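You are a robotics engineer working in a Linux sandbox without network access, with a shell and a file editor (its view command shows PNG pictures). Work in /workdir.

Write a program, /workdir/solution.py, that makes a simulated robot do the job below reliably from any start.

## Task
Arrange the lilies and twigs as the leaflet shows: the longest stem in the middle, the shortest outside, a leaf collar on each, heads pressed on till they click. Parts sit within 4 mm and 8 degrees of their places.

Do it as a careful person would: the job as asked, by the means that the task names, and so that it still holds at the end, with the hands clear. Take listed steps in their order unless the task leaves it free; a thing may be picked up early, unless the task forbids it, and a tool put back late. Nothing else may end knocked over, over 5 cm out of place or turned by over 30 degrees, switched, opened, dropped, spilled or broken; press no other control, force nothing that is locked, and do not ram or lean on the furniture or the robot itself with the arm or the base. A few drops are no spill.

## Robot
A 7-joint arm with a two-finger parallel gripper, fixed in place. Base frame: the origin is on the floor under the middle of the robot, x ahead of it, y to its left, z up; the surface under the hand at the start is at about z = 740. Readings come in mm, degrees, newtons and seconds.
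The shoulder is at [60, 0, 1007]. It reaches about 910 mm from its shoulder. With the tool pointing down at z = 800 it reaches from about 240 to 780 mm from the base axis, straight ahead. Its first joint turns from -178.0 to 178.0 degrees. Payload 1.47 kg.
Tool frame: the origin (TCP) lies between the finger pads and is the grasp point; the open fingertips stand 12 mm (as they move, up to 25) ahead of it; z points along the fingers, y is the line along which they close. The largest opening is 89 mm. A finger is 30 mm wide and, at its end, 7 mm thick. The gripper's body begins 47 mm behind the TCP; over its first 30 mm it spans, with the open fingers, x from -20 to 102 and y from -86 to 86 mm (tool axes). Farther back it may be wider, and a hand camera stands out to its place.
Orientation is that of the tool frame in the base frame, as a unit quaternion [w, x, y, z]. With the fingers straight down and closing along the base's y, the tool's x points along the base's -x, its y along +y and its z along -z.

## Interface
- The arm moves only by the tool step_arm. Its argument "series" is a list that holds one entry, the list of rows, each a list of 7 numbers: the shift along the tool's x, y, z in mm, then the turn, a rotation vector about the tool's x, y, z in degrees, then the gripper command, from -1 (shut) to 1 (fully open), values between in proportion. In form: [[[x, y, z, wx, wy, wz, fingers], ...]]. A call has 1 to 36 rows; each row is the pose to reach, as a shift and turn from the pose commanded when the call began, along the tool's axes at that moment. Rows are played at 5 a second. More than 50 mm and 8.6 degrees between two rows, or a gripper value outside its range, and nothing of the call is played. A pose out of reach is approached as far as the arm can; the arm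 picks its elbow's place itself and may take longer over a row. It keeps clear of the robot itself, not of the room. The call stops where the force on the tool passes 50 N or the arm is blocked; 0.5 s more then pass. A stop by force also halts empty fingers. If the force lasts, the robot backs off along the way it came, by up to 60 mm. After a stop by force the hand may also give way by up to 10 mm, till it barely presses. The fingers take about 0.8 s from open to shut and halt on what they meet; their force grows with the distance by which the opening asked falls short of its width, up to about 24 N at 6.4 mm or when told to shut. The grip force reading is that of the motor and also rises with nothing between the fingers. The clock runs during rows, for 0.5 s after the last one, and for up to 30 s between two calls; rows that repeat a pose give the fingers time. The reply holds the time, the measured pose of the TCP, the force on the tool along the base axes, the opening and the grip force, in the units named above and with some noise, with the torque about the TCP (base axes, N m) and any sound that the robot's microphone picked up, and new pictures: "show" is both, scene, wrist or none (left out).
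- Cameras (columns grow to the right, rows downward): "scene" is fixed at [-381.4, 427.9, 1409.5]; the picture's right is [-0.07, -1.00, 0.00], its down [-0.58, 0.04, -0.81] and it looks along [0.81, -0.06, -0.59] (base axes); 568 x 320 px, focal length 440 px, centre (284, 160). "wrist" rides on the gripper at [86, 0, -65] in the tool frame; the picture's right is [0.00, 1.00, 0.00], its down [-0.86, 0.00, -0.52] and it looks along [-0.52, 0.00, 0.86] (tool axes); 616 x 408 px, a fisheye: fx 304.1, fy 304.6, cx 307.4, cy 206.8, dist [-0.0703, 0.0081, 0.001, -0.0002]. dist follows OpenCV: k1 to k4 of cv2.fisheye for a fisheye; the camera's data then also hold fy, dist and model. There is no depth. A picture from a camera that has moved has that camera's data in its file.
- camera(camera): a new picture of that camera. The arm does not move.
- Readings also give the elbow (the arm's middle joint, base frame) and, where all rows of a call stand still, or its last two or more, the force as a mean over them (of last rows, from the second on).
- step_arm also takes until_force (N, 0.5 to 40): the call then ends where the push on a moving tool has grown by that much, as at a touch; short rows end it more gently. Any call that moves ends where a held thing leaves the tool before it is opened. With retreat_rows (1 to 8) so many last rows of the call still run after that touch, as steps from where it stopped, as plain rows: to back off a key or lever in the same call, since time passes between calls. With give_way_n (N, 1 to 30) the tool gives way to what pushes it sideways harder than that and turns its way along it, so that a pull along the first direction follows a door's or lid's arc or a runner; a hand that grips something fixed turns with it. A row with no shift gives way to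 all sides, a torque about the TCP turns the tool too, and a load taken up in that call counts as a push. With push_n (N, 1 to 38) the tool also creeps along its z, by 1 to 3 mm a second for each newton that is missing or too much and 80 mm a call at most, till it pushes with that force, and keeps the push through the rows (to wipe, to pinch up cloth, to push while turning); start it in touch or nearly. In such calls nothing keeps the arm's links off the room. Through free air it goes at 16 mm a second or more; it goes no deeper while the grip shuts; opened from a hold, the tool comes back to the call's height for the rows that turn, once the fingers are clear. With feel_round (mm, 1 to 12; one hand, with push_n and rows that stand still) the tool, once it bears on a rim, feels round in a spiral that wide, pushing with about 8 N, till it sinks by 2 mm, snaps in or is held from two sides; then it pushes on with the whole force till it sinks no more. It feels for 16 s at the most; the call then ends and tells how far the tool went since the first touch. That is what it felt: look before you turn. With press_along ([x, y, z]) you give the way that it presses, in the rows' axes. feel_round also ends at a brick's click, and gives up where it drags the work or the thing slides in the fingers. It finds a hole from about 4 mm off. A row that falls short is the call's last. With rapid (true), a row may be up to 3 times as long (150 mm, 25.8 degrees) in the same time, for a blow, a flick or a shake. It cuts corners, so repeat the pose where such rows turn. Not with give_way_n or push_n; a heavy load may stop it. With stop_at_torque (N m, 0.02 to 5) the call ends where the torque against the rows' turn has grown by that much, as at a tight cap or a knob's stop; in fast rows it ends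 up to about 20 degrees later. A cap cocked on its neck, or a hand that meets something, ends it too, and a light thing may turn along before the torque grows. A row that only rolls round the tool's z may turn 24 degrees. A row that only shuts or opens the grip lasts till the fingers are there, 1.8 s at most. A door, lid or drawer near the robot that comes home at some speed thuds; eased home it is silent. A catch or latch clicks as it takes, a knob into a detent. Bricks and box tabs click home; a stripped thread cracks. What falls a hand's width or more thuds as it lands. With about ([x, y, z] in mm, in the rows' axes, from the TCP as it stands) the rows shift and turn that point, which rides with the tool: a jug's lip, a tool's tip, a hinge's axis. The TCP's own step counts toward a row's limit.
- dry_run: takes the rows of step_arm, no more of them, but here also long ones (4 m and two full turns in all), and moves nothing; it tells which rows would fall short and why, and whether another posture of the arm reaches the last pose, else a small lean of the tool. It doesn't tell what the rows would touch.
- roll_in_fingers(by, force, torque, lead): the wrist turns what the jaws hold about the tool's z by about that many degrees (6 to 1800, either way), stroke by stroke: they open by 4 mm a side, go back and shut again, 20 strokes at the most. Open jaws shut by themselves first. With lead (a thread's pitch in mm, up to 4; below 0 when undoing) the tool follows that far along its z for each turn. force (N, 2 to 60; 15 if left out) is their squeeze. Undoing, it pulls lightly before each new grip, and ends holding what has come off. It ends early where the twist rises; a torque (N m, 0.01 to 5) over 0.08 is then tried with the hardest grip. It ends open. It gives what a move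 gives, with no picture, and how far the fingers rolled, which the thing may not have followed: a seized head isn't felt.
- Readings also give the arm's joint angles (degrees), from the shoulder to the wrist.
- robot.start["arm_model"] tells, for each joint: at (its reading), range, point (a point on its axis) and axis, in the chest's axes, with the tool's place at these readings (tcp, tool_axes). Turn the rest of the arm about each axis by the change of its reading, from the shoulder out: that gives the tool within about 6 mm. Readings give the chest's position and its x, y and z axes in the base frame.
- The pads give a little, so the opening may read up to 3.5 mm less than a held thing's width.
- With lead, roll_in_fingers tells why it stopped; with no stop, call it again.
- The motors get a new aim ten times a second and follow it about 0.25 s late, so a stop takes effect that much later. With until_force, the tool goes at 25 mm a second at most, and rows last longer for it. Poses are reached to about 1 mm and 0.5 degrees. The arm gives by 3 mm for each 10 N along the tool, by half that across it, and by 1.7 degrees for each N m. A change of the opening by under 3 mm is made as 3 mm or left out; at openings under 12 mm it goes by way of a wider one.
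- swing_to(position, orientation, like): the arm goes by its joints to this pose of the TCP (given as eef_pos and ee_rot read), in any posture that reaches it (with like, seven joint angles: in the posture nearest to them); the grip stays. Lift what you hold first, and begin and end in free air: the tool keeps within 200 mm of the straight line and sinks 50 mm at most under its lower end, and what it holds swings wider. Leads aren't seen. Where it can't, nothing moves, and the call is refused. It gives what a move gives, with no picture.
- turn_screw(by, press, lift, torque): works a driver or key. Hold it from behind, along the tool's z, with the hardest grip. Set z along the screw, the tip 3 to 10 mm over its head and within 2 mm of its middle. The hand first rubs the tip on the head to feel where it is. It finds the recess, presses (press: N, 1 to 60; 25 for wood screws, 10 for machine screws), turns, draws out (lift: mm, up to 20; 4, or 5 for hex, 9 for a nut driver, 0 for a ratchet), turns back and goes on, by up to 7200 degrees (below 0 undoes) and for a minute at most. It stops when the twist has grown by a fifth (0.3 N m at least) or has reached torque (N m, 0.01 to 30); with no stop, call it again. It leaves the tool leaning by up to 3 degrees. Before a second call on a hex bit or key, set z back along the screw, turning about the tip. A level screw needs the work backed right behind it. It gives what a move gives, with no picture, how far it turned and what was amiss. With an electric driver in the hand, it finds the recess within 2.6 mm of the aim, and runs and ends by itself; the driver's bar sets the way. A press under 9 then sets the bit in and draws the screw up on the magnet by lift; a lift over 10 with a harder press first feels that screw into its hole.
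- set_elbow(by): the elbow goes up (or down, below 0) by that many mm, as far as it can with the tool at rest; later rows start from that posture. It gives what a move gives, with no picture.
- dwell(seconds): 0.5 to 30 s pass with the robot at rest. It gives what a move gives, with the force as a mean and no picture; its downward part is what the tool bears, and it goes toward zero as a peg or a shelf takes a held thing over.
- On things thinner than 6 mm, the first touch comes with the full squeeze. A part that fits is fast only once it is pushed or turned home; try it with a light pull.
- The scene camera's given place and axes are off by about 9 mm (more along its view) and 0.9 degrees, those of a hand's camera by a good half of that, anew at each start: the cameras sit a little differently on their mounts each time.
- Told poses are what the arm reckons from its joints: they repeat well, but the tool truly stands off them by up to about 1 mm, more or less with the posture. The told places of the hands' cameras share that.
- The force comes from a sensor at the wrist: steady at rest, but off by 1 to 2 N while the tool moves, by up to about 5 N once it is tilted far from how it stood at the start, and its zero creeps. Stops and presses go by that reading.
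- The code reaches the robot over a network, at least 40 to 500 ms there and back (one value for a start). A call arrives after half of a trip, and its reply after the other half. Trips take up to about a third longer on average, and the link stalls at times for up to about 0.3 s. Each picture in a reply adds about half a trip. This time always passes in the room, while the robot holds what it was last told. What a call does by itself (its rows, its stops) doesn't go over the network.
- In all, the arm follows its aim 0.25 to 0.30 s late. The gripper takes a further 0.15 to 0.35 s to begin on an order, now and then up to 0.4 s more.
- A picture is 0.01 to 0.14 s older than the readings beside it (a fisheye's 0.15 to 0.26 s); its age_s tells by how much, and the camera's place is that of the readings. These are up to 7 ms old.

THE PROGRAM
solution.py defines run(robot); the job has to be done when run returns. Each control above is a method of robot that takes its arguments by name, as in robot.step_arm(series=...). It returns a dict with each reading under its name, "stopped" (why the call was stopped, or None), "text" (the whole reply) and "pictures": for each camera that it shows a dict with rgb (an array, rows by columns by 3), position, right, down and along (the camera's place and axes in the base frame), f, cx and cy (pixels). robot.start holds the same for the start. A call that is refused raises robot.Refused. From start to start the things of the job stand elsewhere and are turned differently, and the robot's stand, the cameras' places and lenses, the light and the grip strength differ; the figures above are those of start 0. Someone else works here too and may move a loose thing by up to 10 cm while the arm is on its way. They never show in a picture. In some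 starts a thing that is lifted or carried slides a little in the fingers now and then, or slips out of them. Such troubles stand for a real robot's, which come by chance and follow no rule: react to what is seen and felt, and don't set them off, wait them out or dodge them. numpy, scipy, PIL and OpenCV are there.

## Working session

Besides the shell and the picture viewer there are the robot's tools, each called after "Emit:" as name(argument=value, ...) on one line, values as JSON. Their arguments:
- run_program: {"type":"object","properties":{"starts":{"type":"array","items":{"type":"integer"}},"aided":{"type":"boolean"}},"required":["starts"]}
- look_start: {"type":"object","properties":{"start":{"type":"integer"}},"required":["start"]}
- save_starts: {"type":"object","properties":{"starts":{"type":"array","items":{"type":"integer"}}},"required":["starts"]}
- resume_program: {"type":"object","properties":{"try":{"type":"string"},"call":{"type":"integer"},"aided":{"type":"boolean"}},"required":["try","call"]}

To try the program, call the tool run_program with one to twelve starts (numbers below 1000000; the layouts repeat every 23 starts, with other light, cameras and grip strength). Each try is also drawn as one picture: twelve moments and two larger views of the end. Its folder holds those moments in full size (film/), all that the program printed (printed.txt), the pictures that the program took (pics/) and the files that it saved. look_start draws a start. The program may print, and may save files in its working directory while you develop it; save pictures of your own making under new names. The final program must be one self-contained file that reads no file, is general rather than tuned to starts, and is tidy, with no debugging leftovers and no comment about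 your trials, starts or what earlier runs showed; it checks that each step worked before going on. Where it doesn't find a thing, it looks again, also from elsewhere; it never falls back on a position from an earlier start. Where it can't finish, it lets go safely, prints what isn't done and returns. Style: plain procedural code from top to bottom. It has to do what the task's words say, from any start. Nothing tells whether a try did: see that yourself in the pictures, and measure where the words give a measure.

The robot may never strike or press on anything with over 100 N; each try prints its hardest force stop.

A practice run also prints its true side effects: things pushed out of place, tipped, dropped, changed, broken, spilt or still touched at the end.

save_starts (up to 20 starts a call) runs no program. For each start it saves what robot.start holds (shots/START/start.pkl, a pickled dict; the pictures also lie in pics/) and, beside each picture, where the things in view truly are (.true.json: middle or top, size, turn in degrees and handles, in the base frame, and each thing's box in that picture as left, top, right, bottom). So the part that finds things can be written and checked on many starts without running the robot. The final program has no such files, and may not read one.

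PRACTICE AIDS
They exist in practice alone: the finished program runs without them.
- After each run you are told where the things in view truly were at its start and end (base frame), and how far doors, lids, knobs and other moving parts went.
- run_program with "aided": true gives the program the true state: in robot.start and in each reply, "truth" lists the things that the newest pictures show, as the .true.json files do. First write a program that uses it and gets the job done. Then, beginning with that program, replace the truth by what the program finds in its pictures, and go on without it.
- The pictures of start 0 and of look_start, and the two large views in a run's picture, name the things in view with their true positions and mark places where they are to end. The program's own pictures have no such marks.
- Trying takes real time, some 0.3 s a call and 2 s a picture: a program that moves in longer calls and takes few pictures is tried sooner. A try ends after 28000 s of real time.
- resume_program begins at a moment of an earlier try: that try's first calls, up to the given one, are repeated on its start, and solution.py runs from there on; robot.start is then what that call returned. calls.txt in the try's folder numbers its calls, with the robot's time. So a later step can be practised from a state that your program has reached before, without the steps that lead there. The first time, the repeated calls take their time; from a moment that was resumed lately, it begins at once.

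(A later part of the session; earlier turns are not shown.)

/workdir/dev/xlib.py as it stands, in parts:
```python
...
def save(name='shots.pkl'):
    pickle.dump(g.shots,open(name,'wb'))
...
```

Emit:
run_program(starts=[254,255,257,259,266,274])

```text
start 254: the program ran to its end; ended at 1607 s after 599 calls; force stops 0; side effects: none; picture: runs/048_start254/film.png
truly, at the start (base frame, mm): wooden flower stand middle [460.0, -107.0, 773.0], turned -89.0 degrees; short green stem middle [300.0, 230.0, 796.0], turned -80.0 degrees; green leaf collar middle [430.0, -566.0, 755.0], turned 149.0 degrees; medium green stem middle [359.0, 240.0, 808.0], turned -80.0 degrees; green leaf collar middle [282.0, -425.0, 767.0], turned 116.0 degrees; long green stem middle [369.0, 181.0, 821.0], turned -80.0 degrees; green leaf collar middle [433.0, -409.0, 767.0], turned 145.0 degrees; medium green stem middle [320.0, 112.0, 808.0], turned -80.0 degrees; green leaf collar middle [415.0, -480.0, 767.0], turned 28.0 degrees; short green stem middle [310.0, 171.0, 796.0], turned -80.0 degrees; green leaf collar middle [219.0, -325.0, 755.0], turned -147.0 degrees; brown willow twig middle [437.0, 237.0, 852.0], turned -80.0 degrees; brown willow twig middle [452.0, 148.0, 852.0], turned -80.0 degrees; brown willow twig middle [515.0, 250.0, 852.0], turned -80.0 degrees; brown willow twig middle [530.0, 162.0, 852.0], turned -80.0 degrees; white lily head middle [575.0, -354.0, 756.0], turned -60.0 degrees
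truly, at the end (base frame, mm): wooden flower stand middle [460.0, -107.0, 773.0], turned -89.0 degrees; short green stem middle [434.0, 31.0, 827.0], turned -57.0 degrees; green leaf collar middle [438.0, -107.0, 891.0], turned -9.0 degrees; green leaf collar middle [436.0, -32.0, 866.0], turned 27.0 degrees; green leaf collar middle [441.0, -249.0, 840.0], turned 34.0 degrees; medium green stem middle [439.0, -179.0, 840.0], turned -167.0 degrees; green leaf collar middle [434.0, 35.0, 840.0], turned 149.0 degrees; green leaf collar middle [439.0, -184.0, 866.0], turned 157.0 degrees; brown willow twig middle [506.0, -223.0, 882.0], turned -81.0 degrees; brown willow twig middle [500.0, 11.0, 882.0], turned -88.0 degrees; brown willow twig middle [505.0, -145.0, 883.0], turned -58.0 degrees; brown willow twig middle [503.0, -66.0, 883.0], turned -41.0 degrees; white lily head middle [441.0, -262.0, 895.0], turned -89.0 degrees; yellow lily head middle [439.0, -190.0, 921.0], turned 30.0 degrees; white lily head middle [433.0, 46.0, 895.0], turned -86.0 degrees; yellow lily head middle [435.0, -25.0, 921.0], turned -149.0 degrees
All twigs, stems, collars and heads are in place.

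start 255: the program ran to its end; ended at 1810 s after 710 calls; force stops 0; side effects: none; picture: runs/048_start255/film.png
truly, at the start (base frame, mm): wooden flower stand middle [527.0, 343.0, 773.0], turned 164.0 degrees; short green stem middle [98.0, 500.0, 796.0], turned -68.0 degrees; green leaf collar middle [444.0, 187.0, 755.0], turned 164.0 degrees; medium green stem middle [154.0, 522.0, 808.0], turned -68.0 degrees; green leaf collar middle [614.0, -114.0, 749.0], turned 67.0 degrees; long green stem middle [176.0, 466.0, 821.0], turned -68.0 degrees; green leaf collar middle [608.0, -71.0, 767.0], turned 19.0 degrees; medium green stem middle [142.0, 388.0, 808.0], turned -68.0 degrees; green leaf collar middle [435.0, 66.0, 755.0], turned -38.0 degrees; short green stem middle [120.0, 444.0, 796.0], turned -68.0 degrees; green leaf collar middle [858.0, 152.0, 755.0], turned -78.0 degrees; brown willow twig middle [231.0, 534.0, 852.0], turned -69.0 degrees; brown willow twig middle [264.0, 450.0, 852.0], turned -69.0 degrees; brown willow twig middle [304.0, 563.0, 852.0], turned -69.0 degrees; brown willow twig middle [338.0, 480.0, 852.0], turned -69.0 degrees; white lily head middle [887.0, -19.0, 755.0], turned -119.0 degrees
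truly, at the end (base frame, mm): wooden flower stand middle [527.0, 343.0, 773.0], turned 164.0 degrees; green leaf collar middle [670.0, 324.0, 840.0], turned 44.0 degrees; medium green stem middle [602.0, 344.0, 840.0], turned -95.0 degrees; green leaf collar middle [534.0, 364.0, 891.0], turned -117.0 degrees; long green stem middle [534.0, 364.0, 853.0], turned -86.0 degrees; green leaf collar middle [606.0, 343.0, 866.0], turned -82.0 degrees; green leaf collar middle [397.0, 404.0, 840.0], turned 106.0 degrees; green leaf collar middle [461.0, 386.0, 866.0], turned -133.0 degrees; brown willow twig middle [627.0, 268.0, 882.0], turned 158.0 degrees; brown willow twig middle [403.0, 334.0, 882.0], turned -172.0 degrees; brown willow twig middle [476.0, 311.0, 883.0], turned 4.0 degrees; brown willow twig middle [552.0, 288.0, 883.0], turned 156.0 degrees; white lily head middle [534.0, 364.0, 947.0], turned -78.0 degrees; yellow lily head middle [454.0, 387.0, 921.0], turned -75.0 degrees; white lily head middle [386.0, 408.0, 895.0], turned 46.0 degrees; yellow lily head middle [613.0, 340.0, 921.0], turned -76.0 degrees
All twigs, stems, collars and heads are in place.

start 257: the program ran to its end; ended at 1854 s after 689 calls; force stops 0; side effects: none; picture: runs/048_start257/film.png
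truly, at the start (base frame, mm): wooden flower stand middle [437.0, -43.0, 773.0], turned -90.0 degrees; short green stem middle [320.0, 370.0, 796.0], turned -105.0 degrees; green leaf collar middle [326.0, -177.0, 755.0], turned 159.0 degrees; medium green stem middle [378.0, 355.0, 808.0], turned -105.0 degrees; green leaf collar middle [403.0, -517.0, 755.0], turned -15.0 degrees; long green stem middle [363.0, 297.0, 821.0], turned -105.0 degrees; green leaf collar middle [527.0, -86.0, 755.0], turned -95.0 degrees; medium green stem middle [290.0, 254.0, 808.0], turned -105.0 degrees; green leaf collar middle [319.0, -440.0, 767.0], turned 16.0 degrees; short green stem middle [305.0, 312.0, 796.0], turned -105.0 degrees; green leaf collar middle [588.0, -289.0, 755.0], turned 97.0 degrees; brown willow twig middle [447.0, 319.0, 852.0], turned -105.0 degrees; brown willow twig middle [425.0, 232.0, 852.0], turned -105.0 degrees; brown willow twig middle [524.0, 299.0, 852.0], turned -105.0 degrees; brown willow twig middle [502.0, 212.0, 852.0], turned -105.0 degrees; white lily head middle [223.0, -101.0, 753.0], turned 54.0 degrees
truly, at the end (base frame, mm): wooden flower stand middle [382.0, -5.0, 773.0], turned -90.0 degrees; green leaf collar middle [359.0, -4.0, 891.0], turned -9.0 degrees; medium green stem middle [359.0, 67.0, 840.0], turned -135.0 degrees; green leaf collar middle [359.0, 71.0, 866.0], turned -155.0 degrees; long green stem middle [359.0, -4.0, 853.0], turned -135.0 degrees; green leaf collar middle [359.0, 138.0, 840.0], turned -33.0 degrees; medium green stem middle [360.0, -76.0, 840.0], turned -148.0 degrees; green leaf collar middle [359.0, -147.0, 840.0], turned -146.0 degrees; green leaf collar middle [361.0, -80.0, 866.0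], turned -26.0 degrees; brown willow twig middle [425.0, 112.0, 882.0], turned 130.0 degrees; brown willow twig middle [426.0, 34.0, 883.0], turned 129.0 degrees; brown willow twig middle [426.0, -44.0, 883.0], turned 136.0 degrees; brown willow twig middle [425.0, -122.0, 882.0], turned 113.0 degrees; white lily head middle [358.0, -4.0, 947.0], turned 152.0 degrees; yellow lily head middle [359.0, 78.0, 921.0], turned -30.0 degrees; white lily head middle [359.0, -159.0, 895.0], turned -149.0 degrees
All twigs, stems, collars and heads are in place.

start 259: the program ran to its end; ended at 1541 s after 598 calls; force stops 0; side effects: none; picture: runs/048_start259/film.png
truly, at the start (base frame, mm): wooden flower stand middle [445.0, 390.0, 773.0], turned -41.0 degrees; short green stem middle [86.0, 549.0, 796.0], turned -54.0 degrees; green leaf collar middle [308.0, 327.0, 755.0], turned 114.0 degrees; medium green stem middle [134.0, 585.0, 808.0], turned -54.0 degrees; green leaf collar middle [537.0, 181.0, 767.0], turned -148.0 degrees; long green stem middle [169.0, 536.0, 821.0], turned -54.0 degrees; green leaf collar middle [562.0, 425.0, 755.0], turned 143.0 degrees; medium green stem middle [157.0, 453.0, 808.0], turned -54.0 degrees; green leaf collar middle [414.0, 143.0, 755.0], turned 2.0 degrees; short green stem middle [121.0, 501.0, 796.0], turned -54.0 degrees; green leaf collar middle [802.0, 278.0, 755.0], turned -151.0 degrees; brown willow twig middle [205.0, 616.0, 852.0], turned -54.0 degrees; brown willow twig middle [259.0, 544.0, 852.0], turned -54.0 degrees; brown willow twig middle [269.0, 663.0, 852.0], turned -54.0 degrees; brown willow twig middle [323.0, 591.0, 852.0], turned -54.0 degrees; white lily head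 middle [579.0, 81.0, 767.0], turned 44.0 degrees
truly, at the end (base frame, mm): wooden flower stand middle [445.0, 390.0, 773.0], turned -41.0 degrees; green leaf collar middle [374.0, 423.0, 866.0], turned 74.0 degrees; medium green stem middle [485.0, 326.0, 840.0], turned -22.0 degrees; green leaf collar middle [488.0, 323.0, 866.0], turned -159.0 degrees; long green stem middle [430.0, 373.0, 853.0], turned -77.0 degrees; green leaf collar middle [324.0, 467.0, 840.0], turned 13.0 degrees; green leaf collar middle [537.0, 279.0, 840.0], turned -99.0 degrees; green leaf collar middle [430.0, 373.0, 891.0], turned -139.0 degrees; brown willow twig middle [506.0, 396.0, 883.0], turned -28.0 degrees; brown willow twig middle [446.0, 450.0, 883.0], turned -6.0 degrees; brown willow twig middle [562.0, 346.0, 882.0], turned 16.0 degrees; brown willow twig middle [386.0, 500.0, 882.0], turned -60.0 degrees; white lily head middle [546.0, 271.0, 895.0], turned -159.0 degrees; yellow lily head middle [492.0, 319.0, 921.0], turned -162.0 degrees; white lily head middle [314.0, 475.0, 895.0], turned -161.0 degrees; yellow lily head middle [368.0, 428.0, 921.0], turned 78.0 degrees
All twigs, stems, collars and heads are in place.

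start 266: the program ran to its end; ended at 1710 s after 561 calls; force stops 0; side effects: none; picture: runs/048_start266/film.png
truly, at the start (base frame, mm): wooden flower stand middle [452.0, -100.0, 773.0], turned -175.0 degrees; short green stem middle [308.0, 206.0, 796.0], turned -88.0 degrees; green leaf collar middle [240.0, -388.0, 755.0], turned 76.0 degrees; medium green stem middle [368.0, 208.0, 808.0], turned -88.0 degrees; green leaf collar middle [476.0, -401.0, 767.0], turned -23.0 degrees; long green stem middle [371.0, 148.0, 821.0], turned -88.0 degrees; green leaf collar middle [443.0, -486.0, 767.0], turned -78.0 degrees; medium green stem middle [313.0, 86.0, 808.0], turned -88.0 degrees; green leaf collar middle [463.0, -632.0, 767.0], turned 98.0 degrees; short green stem middle [311.0, 146.0, 796.0], turned -88.0 degrees; green leaf collar middle [580.0, -279.0, 755.0], turned -77.0 degrees; brown willow twig middle [445.0, 195.0, 852.0], turned -88.0 degrees; brown willow twig middle [449.0, 105.0, 852.0], turned -88.0 degrees; brown willow twig middle [524.0, 198.0, 852.0], turned -88.0 degrees; brown willow twig middle [528.0, 108.0, 852.0], turned -88.0 degrees; white lily head middle [268.0, -519.0, 755.0], turned -25.0 degrees
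truly, at the end (base frame, mm): wooden flower stand middle [452.0, -100.0, 773.0], turned -175.0 degrees; green leaf collar middle [525.0, -70.0, 866.0], turned -60.0 degrees; medium green stem middle [521.0, -71.0, 840.0], turned -82.0 degrees; green leaf collar middle [374.0, -84.0, 866.0], turned 70.0 degrees; long green stem middle [451.0, -77.0, 853.0], turned -83.0 degrees; green leaf collar middle [592.0, -64.0, 840.0], turned 61.0 degrees; green leaf collar middle [451.0, -78.0, 891.0], turned -95.0 degrees; short green stem middle [312.0, -90.0, 827.0], turned -129.0 degrees; green leaf collar middle [308.0, -91.0, 840.0], turned 128.0 degrees; brown willow twig middle [340.0, -154.0, 882.0], turned -81.0 degrees; brown willow twig middle [497.0, -140.0, 883.0], turned -65.0 degrees; brown willow twig middle [416.0, -147.0, 883.0], turned -68.0 degrees; brown willow twig middle [572.0, -132.0, 882.0], turned -64.0 degrees; white lily head middle [297.0, -92.0, 895.0], turned -117.0 degrees; yellow lily head middle [532.0, -69.0, 921.0], turned -116.0 degrees; white lily head middle [603.0, -63.0, 895.0], turned 65.0 degrees
All twigs, stems, collars and heads are in place.

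start 274: the program ran to its end; ended at 1763 s after 654 calls; force stops 0; side effects: none; picture: runs/048_start274/film.png
truly, at the start (base frame, mm): wooden flower stand middle [293.0, 441.0, 773.0], turned -42.0 degrees; short green stem middle [-31.0, 590.0, 796.0], turned -33.0 degrees; green leaf collar middle [221.0, 315.0, 755.0], turned 122.0 degrees; medium green stem middle [2.0, 640.0, 808.0], turned -33.0 degrees; green leaf collar middle [412.0, 162.0, 767.0], turned -60.0 degrees; long green stem middle [52.0, 607.0, 821.0], turned -33.0 degrees; green leaf collar middle [500.0, 223.0, 767.0], turned 144.0 degrees; medium green stem middle [69.0, 524.0, 808.0], turned -33.0 degrees; green leaf collar middle [452.0, 57.0, 747.0], turned 119.0 degrees; short green stem middle [19.0, 557.0, 796.0], turned -33.0 degrees; green leaf collar middle [605.0, 419.0, 755.0], turned 139.0 degrees; brown willow twig middle [57.0, 695.0, 852.0], turned -33.0 degrees; brown willow twig middle [133.0, 645.0, 852.0], turned -33.0 degrees; brown willow twig middle [101.0, 761.0, 852.0], turned -33.0 degrees; brown willow twig middle [176.0, 712.0, 852.0], turned -33.0 degrees; white lily head middle [325.0, 297.0, 755.0], turned -85.0 degrees
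truly, at the end (base frame, mm): wooden flower stand middle [293.0, 441.0, 773.0], turned -42.0 degrees; green leaf collar middle [222.0, 475.0, 866.0], turned -108.0 degrees; medium green stem middle [332.0, 376.0, 840.0], turned -12.0 degrees; green leaf collar middle [335.0, 374.0, 866.0], turned 26.0 degrees; long green stem middle [278.0, 425.0, 853.0], turned -76.0 degrees; green leaf collar middle [173.0, 520.0, 840.0], turned 16.0 degrees; medium green stem middle [225.0, 473.0, 840.0], turned -77.0 degrees; green leaf collar middle [279.0, 425.0, 891.0], turned -143.0 degrees; green leaf collar middle [384.0, 329.0, 840.0], turned 82.0 degrees; brown willow twig middle [292.0, 501.0, 883.0], turned 65.0 degrees; brown willow twig middle [236.0, 552.0, 882.0], turned -21.0 degrees; brown willow twig middle [409.0, 395.0, 882.0], turned -159.0 degrees; brown willow twig middle [353.0, 446.0, 883.0], turned -64.0 degrees; white lily head middle [165.0, 528.0, 895.0], turned -104.0 degrees; yellow lily head middle [340.0, 369.0, 921.0], turned 78.0 degrees; white lily head middle [278.0, 425.0, 947.0], turned 81.0 degrees
All twigs, stems, collars and heads are in place.
```

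```bash
cd /workdir; cat > dev/ck2.py <<'E'
import sys,re,numpy as np
src=open('/workdir/final_v15.py').read(); G={}; exec(src,G)
SOCKETS,STEPS,SL=G['SOCKETS'],G['STEPS'],G['STEM_LENGTH']
tops={s:SL[k] for k,s,_ in STEPS if k in SL}
for line in sys.stdin:
    if not line.strip(): continue
    name,rest=line.split(':',1)
    items=[(m[0],np.array([float(x) for x in m[1:4]]),float(m[4])) for m in re.findall(r'(\w+) (-?\d+) (-?\d+) (-?\d+) (-?\d+)',rest)]
    _,c,yaw=items[0]; T=G['shift'](c[0],c[1],740)@G['turn'](z=yaw); out=[]
    for k,p,a in items[1:]:
        best=None
        for kind,s,d in STEPS:
            if {'t':kind=='twig','c':kind=='collar','w':kind=='white','y':kind=='yellow'}[k]:
                P=T@SOCKETS[s]; l=np.linalg.inv(P)@np.r_[p,1]
                e=(np.hypot(*l[:2]),s,d,l[2]-(tops.get(s,0)))
                best=e if best is None or e<best else best
        per={'c':180,'t':1e-9}.get(k,60)
        out.append(f"{k}{best[1]} {best[0]:.1f}mm z{best[3]:.0f}"+('' if k=='t' else f" {(a-yaw-best[2]+per/2)%per-per/2:+.0f}°"))
    print(name,'|',', '.join(sorted(out)))
E
python dev/ck2.py <<'E'
254: s 460 -107 773 -89, c 438 -107 891 -9, c 436 -32 866 27, c 441 -249 840 34, c 434 35 840 149, c 439 -184 866 157, t 506 -223 882 0, t 500 11 882 0, t 505 -145 883 0, t 503 -66 883 0, w 441 -262 895 -89, y 439 -190 921 30, w 433 46 895 -86, y 435 -25 921 -149
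255: s 527 343 773 164, c 670 324 840 44, c 534 364 891 -117, c 606 343 866 -82, c 397 404 840 106, c 461 386 866 -133, t 627 268 882 0, t 403 334 882 0, t 476 311 883 0, t 552 288 883 0, w 534 364 947 -78, y 454 387 921 -75, w 386 408 895 46, y 613 340 921 -76
257: s 382 -5 773 -90, c 359 -4 891 -9, c 359 71 866 -155, c 359 138 840 -33, c 359 -147 840 -146, c 361 -80 866 -26, t 425 112 882 0, t 426 34 883 0, t 426 -44 883 0, t 425 -122 882 0, w 358 -4 947 152, y 359 78 921 -30, w 359 -159 895 -149
259: s 445 390 773 -41, c 374 423 866 74, c 488 323 866 -159, c 324 467 840 13, c 537 279 840 -99, c 430 373 891 -139, t 506 396 883 0, t 446 450 883 0, t 562 346 882 0, t 386 500 882 0, w 546 271 895 -159, y 492 319 921 -162, w 314 475 895 -161, y 368 428 921 78
266: s 452 -100 773 -175, c 525 -70 866 -60, c 374 -84 866 70, c 592 -64 840 61, c 451 -78 891 -95, c 308 -91 840 128, t 340 -154 882 0, t 497 -140 883 0, t 416 -147 883 0, t 572 -132 882 0, w 297 -92 895 -117, y 532 -69 921 -116, w 603 -63 895 65
274: s 293 441 773 -42, c 222 475 866 -108, c 335 374 866 26, c 173 520 840 16, c 279 425 891 -143, c 384 329 840 82, t 292 501 883 0, t 236 552 882 0, t 409 395 882 0, t 353 446 883 0, w 165 528 895 -104, y 340 369 921 78, w 278 425 947 81
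E
python - <<'E'
from PIL import Image
import glob
ds=sorted(glob.glob('/workdir/runs/048_*'))
sheet=Image.new('RGB',(1280,400*3))
for k,d in enumerate(ds):
    f=sorted(glob.glob(d+'/film/*'))
    if k==0: print([x.split('/')[-1] for x in f])
    im=Image.open(d+'/film.png').crop((640,600,1280,1000)); sheet.paste(im,(640*(k%2),400*(k//2)))
sheet.save('/workdir/v/a.png')
E
```

```text
254 | c0 4.5mm z-37 +3°, c1 4.1mm z-36 +1°, c2 0.5mm z-37 +0°, c3 5.3mm z-36 +1°, c4 3.6mm z-37 -2°, t5 5.3mm z106, t6 4.0mm z106, t7 4.5mm z106, t8 6.0mm z106, w0 5.9mm z19 +3°, w4 6.8mm z20 +0°, y1 6.4mm z19 +0°, y3 6.5mm z19 -1°
255 | c0 4.7mm z-37 +5°, c1 4.7mm z-36 -1°, c2 1.0mm z-37 -1°, c3 4.1mm z-36 -2°, c4 3.7mm z-37 -3°, t5 6.4mm z106, t6 6.1mm z106, t7 5.1mm z106, t8 5.2mm z106, w2 1.0mm z19 -2°, w4 5.7mm z19 +2°, y1 7.5mm z19 +0°, y3 6.2mm z19 +1°
257 | c0 4.9mm z-37 +2°, c1 4.7mm z-36 +0°, c2 1.2mm z-37 +1°, c3 3.9mm z-36 -1°, c4 3.9mm z-37 -1°, t5 5.5mm z106, t6 4.1mm z106, t7 4.1mm z106, t8 5.5mm z106, w2 2.0mm z19 +2°, w4 6.2mm z19 +1°, y1 6.9mm z19 +0°
259 | c0 3.8mm z-37 -1°, c1 4.0mm z-36 +0°, c2 0.4mm z-37 +2°, c3 5.1mm z-36 -3°, c4 4.3mm z-37 -3°, t5 6.2mm z106, t6 6.1mm z106, t7 5.6mm z106, t8 6.0mm z106, w0 6.8mm z20 +0°, w4 6.5mm z20 +2°, y1 6.9mm z19 -1°, y3 5.9mm z19 -1°
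266 | c0 4.7mm z-37 +1°, c1 4.2mm z-36 +0°, c2 1.0mm z-37 +0°, c3 5.0mm z-36 +0°, c4 4.6mm z-37 -2°, t5 5.0mm z106, t6 4.5mm z106, t7 3.9mm z106, t8 5.7mm z106, w0 5.9mm z19 +0°, w4 5.9mm z19 -2°, y1 6.5mm z19 -1°
274 | c0 4.0mm z-37 +3°, c1 4.2mm z-36 -1°, c2 1.1mm z-37 -1°, c3 4.8mm z-36 +3°, c4 4.4mm z-37 -1°, t5 6.1mm z106, t6 4.4mm z106, t7 4.5mm z106, t8 5.8mm z106, w0 5.6mm z19 -2°, w2 0.6mm z19 +3°, y3 7.0mm z19 +0°
['00_0s.png', '01_42s.png', '02_120s.png', '03_192s.png', '04_272s.png', '05_384s.png', '06_527s.png', '07_736s.png', '08_961s.png', '09_1189s.png', '10_1391s.png', '11_1607s.png']
```

View /workdir/v/a.png

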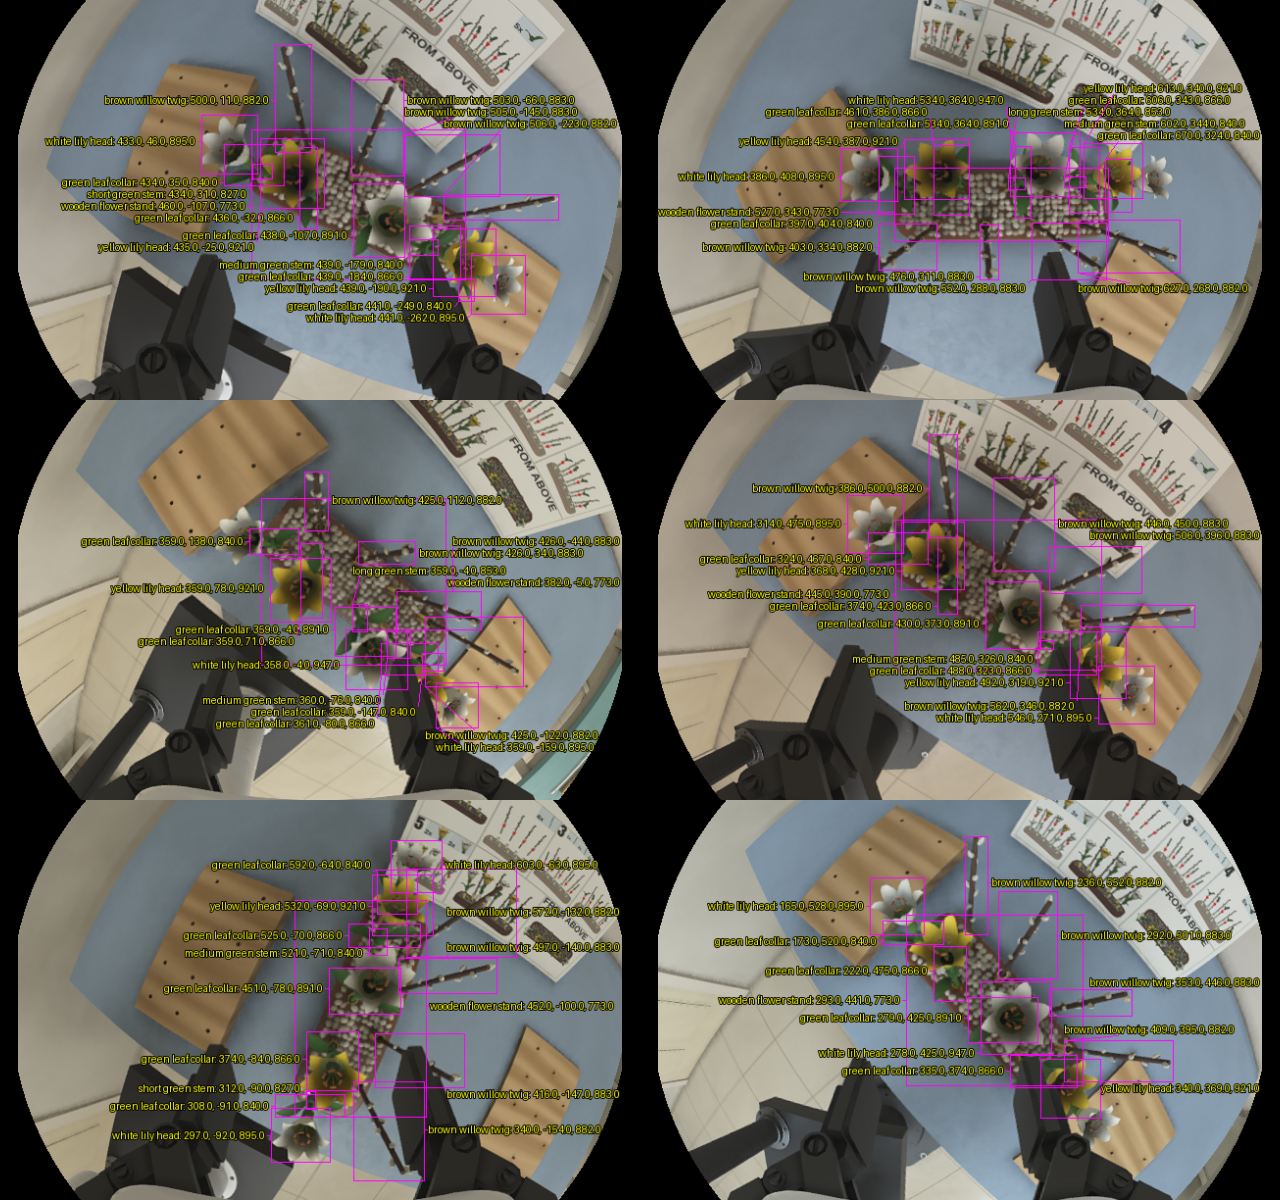

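Emit:
run_program(starts=[256,258,260,261,263,268])

```text
start 256: the program ran to its end; ended at 2244 s after 838 calls; force stops 0; side effects: none; picture: runs/049_start256/film.png
truly, at the start (base frame, mm): wooden flower stand middle [457.0, 412.0, 773.0], turned 137.0 degrees; green leaf collar middle [277.0, 223.0, 755.0], turned -177.0 degrees; green leaf collar middle [595.0, 401.0, 755.0], turned 133.0 degrees; green leaf collar middle [472.0, 237.0, 755.0], turned 174.0 degrees; medium green stem middle [165.0, 439.0, 808.0], turned -39.0 degrees; green leaf collar middle [642.0, 175.0, 767.0], turned -39.0 degrees; short green stem middle [119.0, 476.0, 796.0], turned -39.0 degrees; green leaf collar middle [532.0, 96.0, 767.0], turned 163.0 degrees; brown willow twig middle [170.0, 609.0, 852.0], turned -39.0 degrees; brown willow twig middle [241.0, 553.0, 852.0], turned -39.0 degrees; brown willow twig middle [220.0, 671.0, 852.0], turned -39.0 degrees; brown willow twig middle [290.0, 615.0, 852.0], turned -39.0 degrees; white lily head middle [852.0, 26.0, 755.0], turned 135.0 degrees; yellow lily head middle [783.0, -7.0, 755.0], turned 55.0 degrees; white lily head middle [784.0, 139.0, 771.0], turned 91.0 degrees; yellow lily head middle [692.0, -44.0, 761.0], turned -2.0 degrees
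truly, at the end (base frame, mm): wooden flower stand middle [457.0, 412.0, 773.0], turned 137.0 degrees; short green stem middle [574.0, 334.0, 827.0], turned -77.0 degrees; green leaf collar middle [469.0, 428.0, 891.0], turned -143.0 degrees; medium green stem middle [420.0, 477.0, 840.0], turned -68.0 degrees; green leaf collar middle [577.0, 331.0, 840.0], turned -163.0 degrees; green leaf collar middle [528.0, 376.0, 866.0], turned 70.0 degrees; green leaf collar middle [369.0, 525.0, 840.0], turned 79.0 degrees; short green stem middle [371.0, 523.0, 827.0], turned -54.0 degrees; green leaf collar middle [417.0, 480.0, 866.0], turned -159.0 degrees; brown willow twig middle [456.0, 352.0, 883.0], turned 2.0 degrees; brown willow twig middle [513.0, 300.0, 882.0], turned -9.0 degrees; brown willow twig middle [342.0, 460.0, 882.0], turned 139.0 degrees; brown willow twig middle [398.0, 406.0, 883.0], turned 5.0 degrees; white lily head middle [467.0, 429.0, 947.0], turned 78.0 degrees; yellow lily head middle [413.0, 485.0, 921.0], turned 15.0 degrees; white lily head middle [360.0, 534.0, 895.0], turned 77.0 degrees
Not done: the white head at socket 3 sits askew.

start 258: the program ran to its end; ended at 1835 s after 603 calls; force stops 0; side effects: none; picture: runs/049_start258/film.png
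truly, at the start (base frame, mm): wooden flower stand middle [364.0, -133.0, 773.0], turned -69.0 degrees; short green stem middle [356.0, 280.0, 796.0], turned -108.0 degrees; green leaf collar middle [445.0, -648.0, 755.0], turned -84.0 degrees; medium green stem middle [413.0, 262.0, 808.0], turned -108.0 degrees; green leaf collar middle [569.0, -228.0, 755.0], turned 89.0 degrees; long green stem middle [395.0, 204.0, 821.0], turned -108.0 degrees; green leaf collar middle [298.0, -465.0, 755.0], turned 41.0 degrees; medium green stem middle [319.0, 165.0, 808.0], turned -108.0 degrees; green leaf collar middle [644.0, -493.0, 755.0], turned -22.0 degrees; short green stem middle [337.0, 223.0, 796.0], turned -108.0 degrees; green leaf collar middle [599.0, -147.0, 755.0], turned 23.0 degrees; brown willow twig middle [480.0, 223.0, 852.0], turned -108.0 degrees; brown willow twig middle [453.0, 137.0, 852.0], turned -108.0 degrees; brown willow twig middle [556.0, 199.0, 852.0], turned -108.0 degrees; brown willow twig middle [529.0, 113.0, 852.0], turned -108.0 degrees; white lily head middle [590.0, -335.0, 756.0], turned -58.0 degrees
truly, at the end (base frame, mm): wooden flower stand middle [364.0, -133.0, 773.0], turned -69.0 degrees; short green stem middle [295.0, -11.0, 827.0], turned 107.0 degrees; green leaf collar middle [316.0, -70.0, 866.0], turned -137.0 degrees; medium green stem middle [318.0, -74.0, 840.0], turned -171.0 degrees; green leaf collar middle [344.0, -141.0, 891.0], turned 10.0 degrees; long green stem middle [344.0, -141.0, 853.0], turned -178.0 degrees; green leaf collar middle [394.0, -274.0, 840.0], turned 58.0 degrees; medium green stem middle [368.0, -208.0, 840.0], turned -176.0 degrees; green leaf collar middle [369.0,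 -212.0, 866.0], turned 176.0 degrees; short green stem middle [392.0, -271.0, 827.0], turned 53.0 degrees; green leaf collar middle [293.0, -8.0, 840.0], turned -15.0 degrees; brown willow twig middle [420.0, -154.0, 883.0], turned -64.0 degrees; brown willow twig middle [446.0, -227.0, 882.0], turned -69.0 degrees; brown willow twig middle [392.0, -80.0, 883.0], turned -55.0 degrees; brown willow twig middle [364.0, -8.0, 882.0], turned -39.0 degrees; white lily head middle [343.0, -141.0, 947.0], turned -129.0 degrees
All twigs, stems, collars and heads are in place.

start 260: the program ran to its end; ended at 1796 s after 689 calls; force stops 0; side effects: none; picture: runs/049_start260/film.png
truly, at the start (base frame, mm): wooden flower stand middle [484.0, -197.0, 773.0], turned -91.0 degrees; short green stem middle [442.0, 217.0, 796.0], turned -111.0 degrees; green leaf collar middle [379.0, -356.0, 755.0], turned -57.0 degrees; medium green stem middle [498.0, 195.0, 808.0], turned -111.0 degrees; green leaf collar middle [344.0, -293.0, 755.0], turned -1.0 degrees; long green stem middle [476.0, 139.0, 821.0], turned -111.0 degrees; green leaf collar middle [425.0, -459.0, 767.0], turned 171.0 degrees; medium green stem middle [398.0, 105.0, 808.0], turned -111.0 degrees; green leaf collar middle [326.0, -491.0, 755.0], turned -43.0 degrees; short green stem middle [420.0, 161.0, 796.0], turned -111.0 degrees; green leaf collar middle [636.0, -426.0, 755.0], turned -26.0 degrees; brown willow twig middle [563.0, 151.0, 852.0], turned -111.0 degrees; brown willow twig middle [530.0, 67.0, 852.0], turned -111.0 degrees; brown willow twig middle [637.0, 122.0, 852.0], turned -111.0 degrees; brown willow twig middle [604.0, 39.0, 852.0], turned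 -111.0 degrees; white lily head middle [339.0, -692.0, 755.0], turned 1.0 degrees
truly, at the end (base frame, mm): wooden flower stand middle [485.0, -197.0, 773.0], turned -91.0 degrees; green leaf collar middle [460.0, -339.0, 840.0], turned -144.0 degrees; medium green stem middle [463.0, -125.0, 840.0], turned -146.0 degrees; green leaf collar middle [463.0, -121.0, 866.0], turned -157.0 degrees; long green stem middle [462.0, -197.0, 853.0], turned -126.0 degrees; green leaf collar middle [462.0, -197.0, 891.0], turned -11.0 degrees; medium green stem middle [461.0, -269.0, 840.0], turned 170.0 degrees; green leaf collar middle [461.0, -273.0, 866.0], turned -23.0 degrees; green leaf collar middle [464.0, -55.0, 840.0], turned 149.0 degrees; brown willow twig middle [526.0, -315.0, 882.0], turned -74.0 degrees; brown willow twig middle [528.0, -240.0, 883.0], turned -58.0 degrees; brown willow twig middle [529.0, -157.0, 883.0], turned -61.0 degrees; brown willow twig middle [530.0, -81.0, 882.0], turned -102.0 degrees; white lily head middle [464.0, -43.0, 895.0], turned -150.0 degrees; yellow lily head middle [463.0, -114.0, 921.0], turned 29.0 degrees; white lily head middle [462.0, -197.0, 947.0], turned -151.0 degrees
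All twigs, stems, collars and heads are in place.

start 261: the program ran to its end; ended at 1849 s after 664 calls; force stops 1, the hardest at 50 N; side effects: none; picture: runs/049_start261/film.png
truly, at the start (base frame, mm): wooden flower stand middle [439.0, 297.0, 773.0], turned -142.0 degrees; short green stem middle [159.0, 422.0, 796.0], turned -40.0 degrees; green leaf collar middle [501.0, 80.0, 755.0], turned 53.0 degrees; medium green stem middle [198.0, 468.0, 808.0], turned -40.0 degrees; green leaf collar middle [549.0, 81.0, 747.0], turned 52.0 degrees; long green stem middle [244.0, 430.0, 821.0], turned -40.0 degrees; green leaf collar middle [721.0, -99.0, 767.0], turned -46.0 degrees; medium green stem middle [251.0, 345.0, 808.0], turned -40.0 degrees; green leaf collar middle [425.0, 40.0, 755.0], turned -44.0 degrees; short green stem middle [205.0, 384.0, 796.0], turned -40.0 degrees; green leaf collar middle [690.0, -24.0, 767.0], turned -134.0 degrees; brown willow twig middle [259.0, 516.0, 852.0], turned -40.0 degrees; brown willow twig middle [329.0, 458.0, 852.0], turned -40.0 degrees; brown willow twig middle [310.0, 577.0, 852.0], turned -40.0 degrees; brown willow twig middle [380.0, 519.0, 852.0], turned -40.0 degrees; white lily head middle [833.0, 40.0, 767.0], turned -43.0 degrees
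truly, at the end (base frame, mm): wooden flower stand middle [440.0, 298.0, 773.0], turned -142.0 degrees; green leaf collar middle [427.0, 316.0, 891.0], turned -61.0 degrees; long green stem middle [426.0, 316.0, 853.0], turned -77.0 degrees; green leaf collar middle [314.0, 228.0, 840.0], turned 162.0 degrees; green leaf collar middle [485.0, 362.0, 866.0], turned 153.0 degrees; green leaf collar middle [537.0, 403.0, 840.0], turned -85.0 degrees; brown willow twig middle [375.0, 191.0, 882.0], turned -39.0 degrees; brown willow twig middle [437.0, 238.0, 883.0], turned -40.0 degrees; brown willow twig middle [499.0, 289.0, 883.0], turned -41.0 degrees; brown willow twig middle [559.0, 336.0, 882.0], turned -19.0 degrees; white lily head middle [546.0, 411.0, 895.0], turned 99.0 degrees; yellow lily head middle [491.0, 367.0, 921.0], turned 102.0 degrees; white lily head middle [304.0, 220.0, 894.0], turned -141.0 degrees; yellow lily head middle [360.0, 265.0, 921.0], turned -140.0 degrees; white lily head middle [426.0, 315.0, 947.0], turned -81.0 degrees; lily leaflet middle [646.0, 529.0, 873.0], turned -49.0 degrees
All twigs, stems, collars and heads are in place.

start 263: the program ran to its end; ended at 1651 s after 554 calls; force stops 0; side effects: none; picture: runs/049_start263/film.png
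truly, at the start (base frame, mm): wooden flower stand middle [449.0, 233.0, 773.0], turned 167.0 degrees; short green stem middle [421.0, 576.0, 796.0], turned -104.0 degrees; green leaf collar middle [526.0, -145.0, 767.0], turned 119.0 degrees; medium green stem middle [479.0, 562.0, 808.0], turned -104.0 degrees; green leaf collar middle [611.0, 86.0, 755.0], turned -145.0 degrees; long green stem middle [465.0, 504.0, 821.0], turned -104.0 degrees; green leaf collar middle [529.0, -29.0, 767.0], turned -105.0 degrees; medium green stem middle [392.0, 460.0, 808.0], turned -104.0 degrees; green leaf collar middle [441.0, -1.0, 767.0], turned -125.0 degrees; short green stem middle [407.0, 518.0, 796.0], turned -104.0 degrees; green leaf collar middle [468.0, 111.0, 755.0], turned -14.0 degrees; brown willow twig middle [549.0, 528.0, 852.0], turned -104.0 degrees; brown willow twig middle [528.0, 441.0, 852.0], turned -104.0 degrees; brown willow twig middle [626.0, 510.0, 852.0], turned -104.0 degrees; brown willow twig middle [605.0, 422.0, 852.0], turned -104.0 degrees; white lily head middle [526.0, -272.0, 756.0], turned 128.0 degrees
truly, at the end (base frame, mm): wooden flower stand middle [449.0, 234.0, 773.0], turned 167.0 degrees; green leaf collar middle [593.0, 223.0, 840.0], turned -138.0 degrees; medium green stem middle [384.0, 272.0, 840.0], turned 123.0 degrees; green leaf collar middle [316.0, 288.0, 840.0], turned 112.0 degrees; long green stem middle [454.0, 255.0, 853.0], turned -102.0 degrees; green leaf collar middle [528.0, 238.0, 866.0], turned -77.0 degrees; green leaf collar middle [380.0, 273.0, 866.0], turned -128.0 degrees; green leaf collar middle [453.0, 255.0, 891.0], turned 67.0 degrees; brown willow twig middle [401.0, 199.0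, 883.0], turned -12.0 degrees; brown willow twig middle [553.0, 164.0, 882.0], turned 156.0 degrees; brown willow twig middle [325.0, 218.0, 882.0], turned 37.0 degrees; brown willow twig middle [477.0, 181.0, 883.0], turned 177.0 degrees; white lily head middle [305.0, 291.0, 895.0], turned 49.0 degrees; yellow lily head middle [534.0, 237.0, 921.0], turned 168.0 degrees; white lily head middle [604.0, 221.0, 895.0], turned 50.0 degrees; yellow lily head middle [374.0, 275.0, 921.0], turned 168.0 degrees
All twigs, stems, collars and heads are in place.

start 268: the program ran to its end; ended at 2029 s after 784 calls; force stops 0; side effects: none; picture: runs/049_start268/film.png
truly, at the start (base frame, mm): wooden flower stand middle [386.0, -147.0, 773.0], turned -147.0 degrees; short green stem middle [258.0, 174.0, 796.0], turned -87.0 degrees; green leaf collar middle [480.0, -656.0, 755.0], turned 79.0 degrees; medium green stem middle [318.0, 176.0, 808.0], turned -87.0 degrees; green leaf collar middle [345.0, -387.0, 767.0], turned 11.0 degrees; long green stem middle [321.0, 116.0, 821.0], turned -87.0 degrees; green leaf collar middle [512.0, -480.0, 767.0], turned 177.0 degrees; medium green stem middle [263.0, 54.0, 808.0], turned -87.0 degrees; green leaf collar middle [463.0, -341.0, 767.0], turned 161.0 degrees; short green stem middle [261.0, 114.0, 796.0], turned -87.0 degrees; green leaf collar middle [353.0, -587.0, 755.0], turned 88.0 degrees; brown willow twig middle [395.0, 163.0, 852.0], turned -87.0 degrees; brown willow twig middle [399.0, 73.0, 852.0], turned -87.0 degrees; brown willow twig middle [474.0, 166.0, 852.0], turned -87.0 degrees; brown willow twig middle [478.0, 76.0, 852.0], turned -87.0 degrees; white lily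 head middle [255.0, -479.0, 762.0], turned -137.0 degrees
truly, at the end (base frame, mm): wooden flower stand middle [386.0, -147.0, 773.0], turned -147.0 degrees; short green stem middle [490.0, -53.0, 827.0], turned -55.0 degrees; green leaf collar middle [374.0, -128.0, 891.0], turned -66.0 degrees; medium green stem middle [434.0, -89.0, 840.0], turned -178.0 degrees; green leaf collar middle [437.0, -87.0, 866.0], turned -33.0 degrees; long green stem middle [374.0, -128.0, 853.0], turned -178.0 degrees; green leaf collar middle [493.0, -51.0, 840.0], turned -90.0 degrees; medium green stem middle [313.0, -167.0, 840.0], turned -114.0 degrees; green leaf collar middle [254.0, -206.0, 840.0], turned -27.0 degrees; green leaf collar middle [309.0, -169.0, 866.0], turned -82.0 degrees; brown willow twig middle [376.0, -207.0, 883.0], turned -88.0 degrees; brown willow twig middle [311.0, -247.0, 882.0], turned -96.0 degrees; brown willow twig middle [443.0, -164.0, 883.0], turned -55.0 degrees; brown willow twig middle [508.0, -120.0, 882.0], turned -60.0 degrees; white lily head middle [503.0, -45.0, 895.0], turned -26.0 degrees; yellow lily head middle [303.0, -172.0, 921.0], turned 154.0 degrees
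All twigs, stems, collars and heads are in place.
```

```bash
cd /workdir; python dev/ck2.py <<'E'
256: s 457 412 773 137, c 469 428 891 -143, c 577 331 840 -163, c 528 376 866 70, c 369 525 840 79, c 417 480 866 -159, t 456 352 883 0, t 513 300 882 0, t 342 460 882 0, t 398 406 883 0, w 467 429 947 78, y 413 485 921 15, w 360 534 895 77
258: s 364 -133 773 -69, c 316 -70 866 -137, c 344 -141 891 10, c 394 -274 840 58, c 369 -212 866 176, c 293 -8 840 -15, t 420 -154 883 0, t 446 -227 882 0, t 392 -80 883 0, t 364 -8 882 0, w 343 -141 947 -129
260: s 485 -197 773 -91, c 460 -339 840 -144, c 463 -121 866 -157, c 462 -197 891 -11, c 461 -273 866 -23, c 464 -55 840 149, t 526 -315 882 0, t 528 -240 883 0, t 529 -157 883 0, t 530 -81 882 0, w 464 -43 895 -150, y 463 -114 921 29, w 462 -197 947 -151
261: s 440 298 773 -142, c 427 316 891 -61, c 314 228 840 162, c 485 362 866 153, c 537 403 840 -85, t 375 191 882 0, t 437 238 883 0, t 499 289 883 0, t 559 336 882 0, w 546 411 895 99, y 491 367 921 102, w 304 220 894 -141, y 360 265 921 -140, w 426 315 947 -81
263: s 449 234 773 167, c 593 223 840 -138, c 316 288 840 112, c 528 238 866 -77, c 380 273 866 -128, c 453 255 891 67, t 401 199 883 0, t 553 164 882 0, t 325 218 882 0, t 477 181 883 0, w 305 291 895 49, y 534 237 921 168, w 604 221 895 50, y 374 275 921 168
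268: s 386 -147 773 -147, c 374 -128 891 -66, c 437 -87 866 -33, c 493 -51 840 -90, c 254 -206 840 -27, c 309 -169 866 -82, t 376 -207 883 0, t 311 -247 882 0, t 443 -164 883 0, t 508 -120 882 0, w 503 -45 895 -26, y 303 -172 921 154
E
python - <<'E'
from PIL import Image
import glob
ds=sorted(glob.glob('/workdir/runs/049_*'))
sheet=Image.new('RGB',(1280,400*3))
for k,d in enumerate(ds):
    im=Image.open(d+'/film.png').crop((640,600,1280,1000)); sheet.paste(im,(640*(k%2),400*(k//2)))
sheet.save('/workdir/v/a.png')
E
ls runs/049_start261; grep -n -i "force\|stop" runs/049_start261/calls.txt | head -5; sed -n '/^def is_askew/,/^def /p;/^def stand_upright/,/^def /p;/^def turn_lily/,/^def set_aside/p' solution.py
```

```text
256 | c0 4.9mm z-37 +5°, c1 5.2mm z-36 -2°, c2 3.2mm z-37 +0°, c3 4.3mm z-36 -1°, c4 3.3mm z-37 -3°, t5 6.2mm z106, t6 4.8mm z106, t7 4.8mm z106, t8 5.6mm z106, w2 5.3mm z19 +1°, w4 6.3mm z19 +0°, y3 5.9mm z19 -2°
258 | c0 4.1mm z-37 -1°, c1 4.7mm z-36 -3°, c2 0.8mm z-37 -1°, c3 4.4mm z-36 +0°, c4 4.2mm z-37 +2°, t5 6.5mm z106, t6 5.3mm z106, t7 4.9mm z106, t8 5.6mm z106, w2 0.2mm z19 +0°
260 | c0 3.7mm z-37 +5°, c1 4.4mm z-36 -1°, c2 0.8mm z-37 +0°, c3 5.1mm z-36 +3°, c4 4.3mm z-37 +2°, t5 5.3mm z106, t6 3.8mm z106, t7 5.0mm z106, t8 5.8mm z106, w0 5.9mm z19 +1°, w2 0.8mm z19 +0°, y1 6.6mm z19 +0°
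261 | c0 3.0mm z-37 +2°, c1 3.6mm z-36 +0°, c2 0.8mm z-37 +1°, c4 4.2mm z-37 -1°, t5 5.8mm z106, t6 4.0mm z106, t7 5.6mm z106, t8 6.4mm z106, w0 5.4mm z19 +1°, w2 0.6mm z19 +1°, w4 7.5mm z19 +1°, y1 6.6mm z19 +4°, y3 7.3mm z19 +2°
263 | c0 4.7mm z-37 +0°, c1 4.8mm z-36 +1°, c2 1.3mm z-37 +0°, c3 4.7mm z-36 +0°, c4 3.6mm z-37 +0°, t5 6.8mm z106, t6 5.5mm z106, t7 5.0mm z106, t8 6.0mm z106, w0 6.1mm z19 +3°, w4 5.3mm z19 +2°, y1 6.0mm z19 +1°, y3 6.2mm z19 +1°
268 | c0 3.9mm z-37 +2°, c1 4.1mm z-36 -1°, c2 0.3mm z-37 +1°, c3 5.4mm z-36 +0°, c4 4.7mm z-37 -5°, t5 6.0mm z106, t6 5.5mm z106, t7 5.4mm z106, t8 5.8mm z106, w0 5.8mm z19 +1°, y3 7.4mm z19 +1°
calls.txt
film
film.png
pics
printed.txt
solution.py
def is_askew(part):
    """Whether a collar or a head in place needs turning, or its lily leans in an upright socket.

    A little more is let pass for the collar of a finished lily, which is hard to reach."""
    if part.kind in RODS or part.step is None:
        return False
    socket, (height, twist) = STEPS[part.step][1], misfit(part)
    finished = len(parts_in(socket)) > 2
    if part.kind == "collar":
        return height > 3.5 or abs(twist) > (5.5 if finished else 4.5)
    aside = norm(point_of(inv(SOCKETS[socket]) @ part.pose, z=SHAPES[part.kind].middle)[:2])
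    return finished and (abs(twist) > 5 or is_upright(socket) and aside > 2.8)


def confirm(part, views):
def stand_upright(socket, head):
    """Stands a lily straight if its socket is upright; its head is in the fingers, at this pose."""
    if not is_upright(socket):
        return
    stem = stem_in(socket)
    pivot = point_of(S.fixtures["stand"] @ SOCKETS[socket], z=SOCKET_DEPTH / 2)
    axis = unit(point_of(head, z=HEAD_HEIGHT) - pivot)
    raising = pose_of(pivot) @ turn(*np.degrees(np.cross(axis, UP))) @ pose_of(-pivot)
    feel_toward(raising @ tool_pose(), 5, 1.5)
    carry(parts_in(socket), SOCKETS[socket] @ turn(z=bearing(stem.pose[:3, 0])) @ inv(stem.pose))


def draw_away(end):
def turn_lily(collar, head, angle):
    """Turns a whole lily in its socket by this angle, holding it by its head."""
    def next_plan():
        plan = plan_turn(head, bearing((inv(head.pose) @ goal)[:3, 0]))
        if plan is None:
            raise Trouble("a lily sits askew and cannot be reached")
        travel(plan.hover, plan.joints, plan.tool)
        return plan

    socket, goal = STEPS[head.step][1], head.pose @ turn(z=angle)
    ready_fingers(25)
    see_from(next_plan().hover, head)
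    plan = next_plan()
    set_fingers(plan.opening)
    check_arm_room(plan.tool)
    if not feel_toward(plan.tool, 4):
        raise Trouble("the fingers met something on their way to a head")
    try:
        set_fingers(0)
        if abs(S.gap - plan.width) < 4:
            send(inv(tool_pose()) @ plan.arc[1:], until_force=6)
            held = tool_pose() @ plan.in_hand
            spin = bearing((inv(place_of(head)) @ held)[:3, 0])
            carry(parts_in(socket), head.pose @ turn(z=spin) @ inv(head.pose))
            stand_upright(socket, held)
    finally:
        set_fingers(plan.opening)
    draw_away(tool_pose() @ shift(z=-65))
    check_placed(head)
    confirm(collar, [])


def straighten(part):
    """Makes the next move toward giving a lily's head and collar their directions.

    Turning the head takes the collar along, so it is turned only to where that can be put right.
    If there is no such way, the collar comes first."""
    part.failures += 1
    _, collar, *heads = sorted(parts_in(STEPS[part.step][1]), key=lambda other: other.step)
    if not heads:
        return nudge(collar)
    head, twist = heads[0], misfit(collar)[1]
    for angle in sorted([0, -60, 60] - misfit(head)[1] * (part is head), key=abs):
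        left = (twist + angle + 90) % 180 - 90
        if abs(left) < 5 or plan_nudge(collar, place_of(collar) @ turn(z=angle), -left):
            if part is collar and not angle:
                return nudge(collar)
            if plan_turn(head, angle):
                return turn_lily(collar, head, angle)
    head.failures = MOST_TURNS
    if part is collar:
        turn_lily(collar, head, -twist)


# ---------------------------------------------------------------- making parts easier to take

def set_aside():
```

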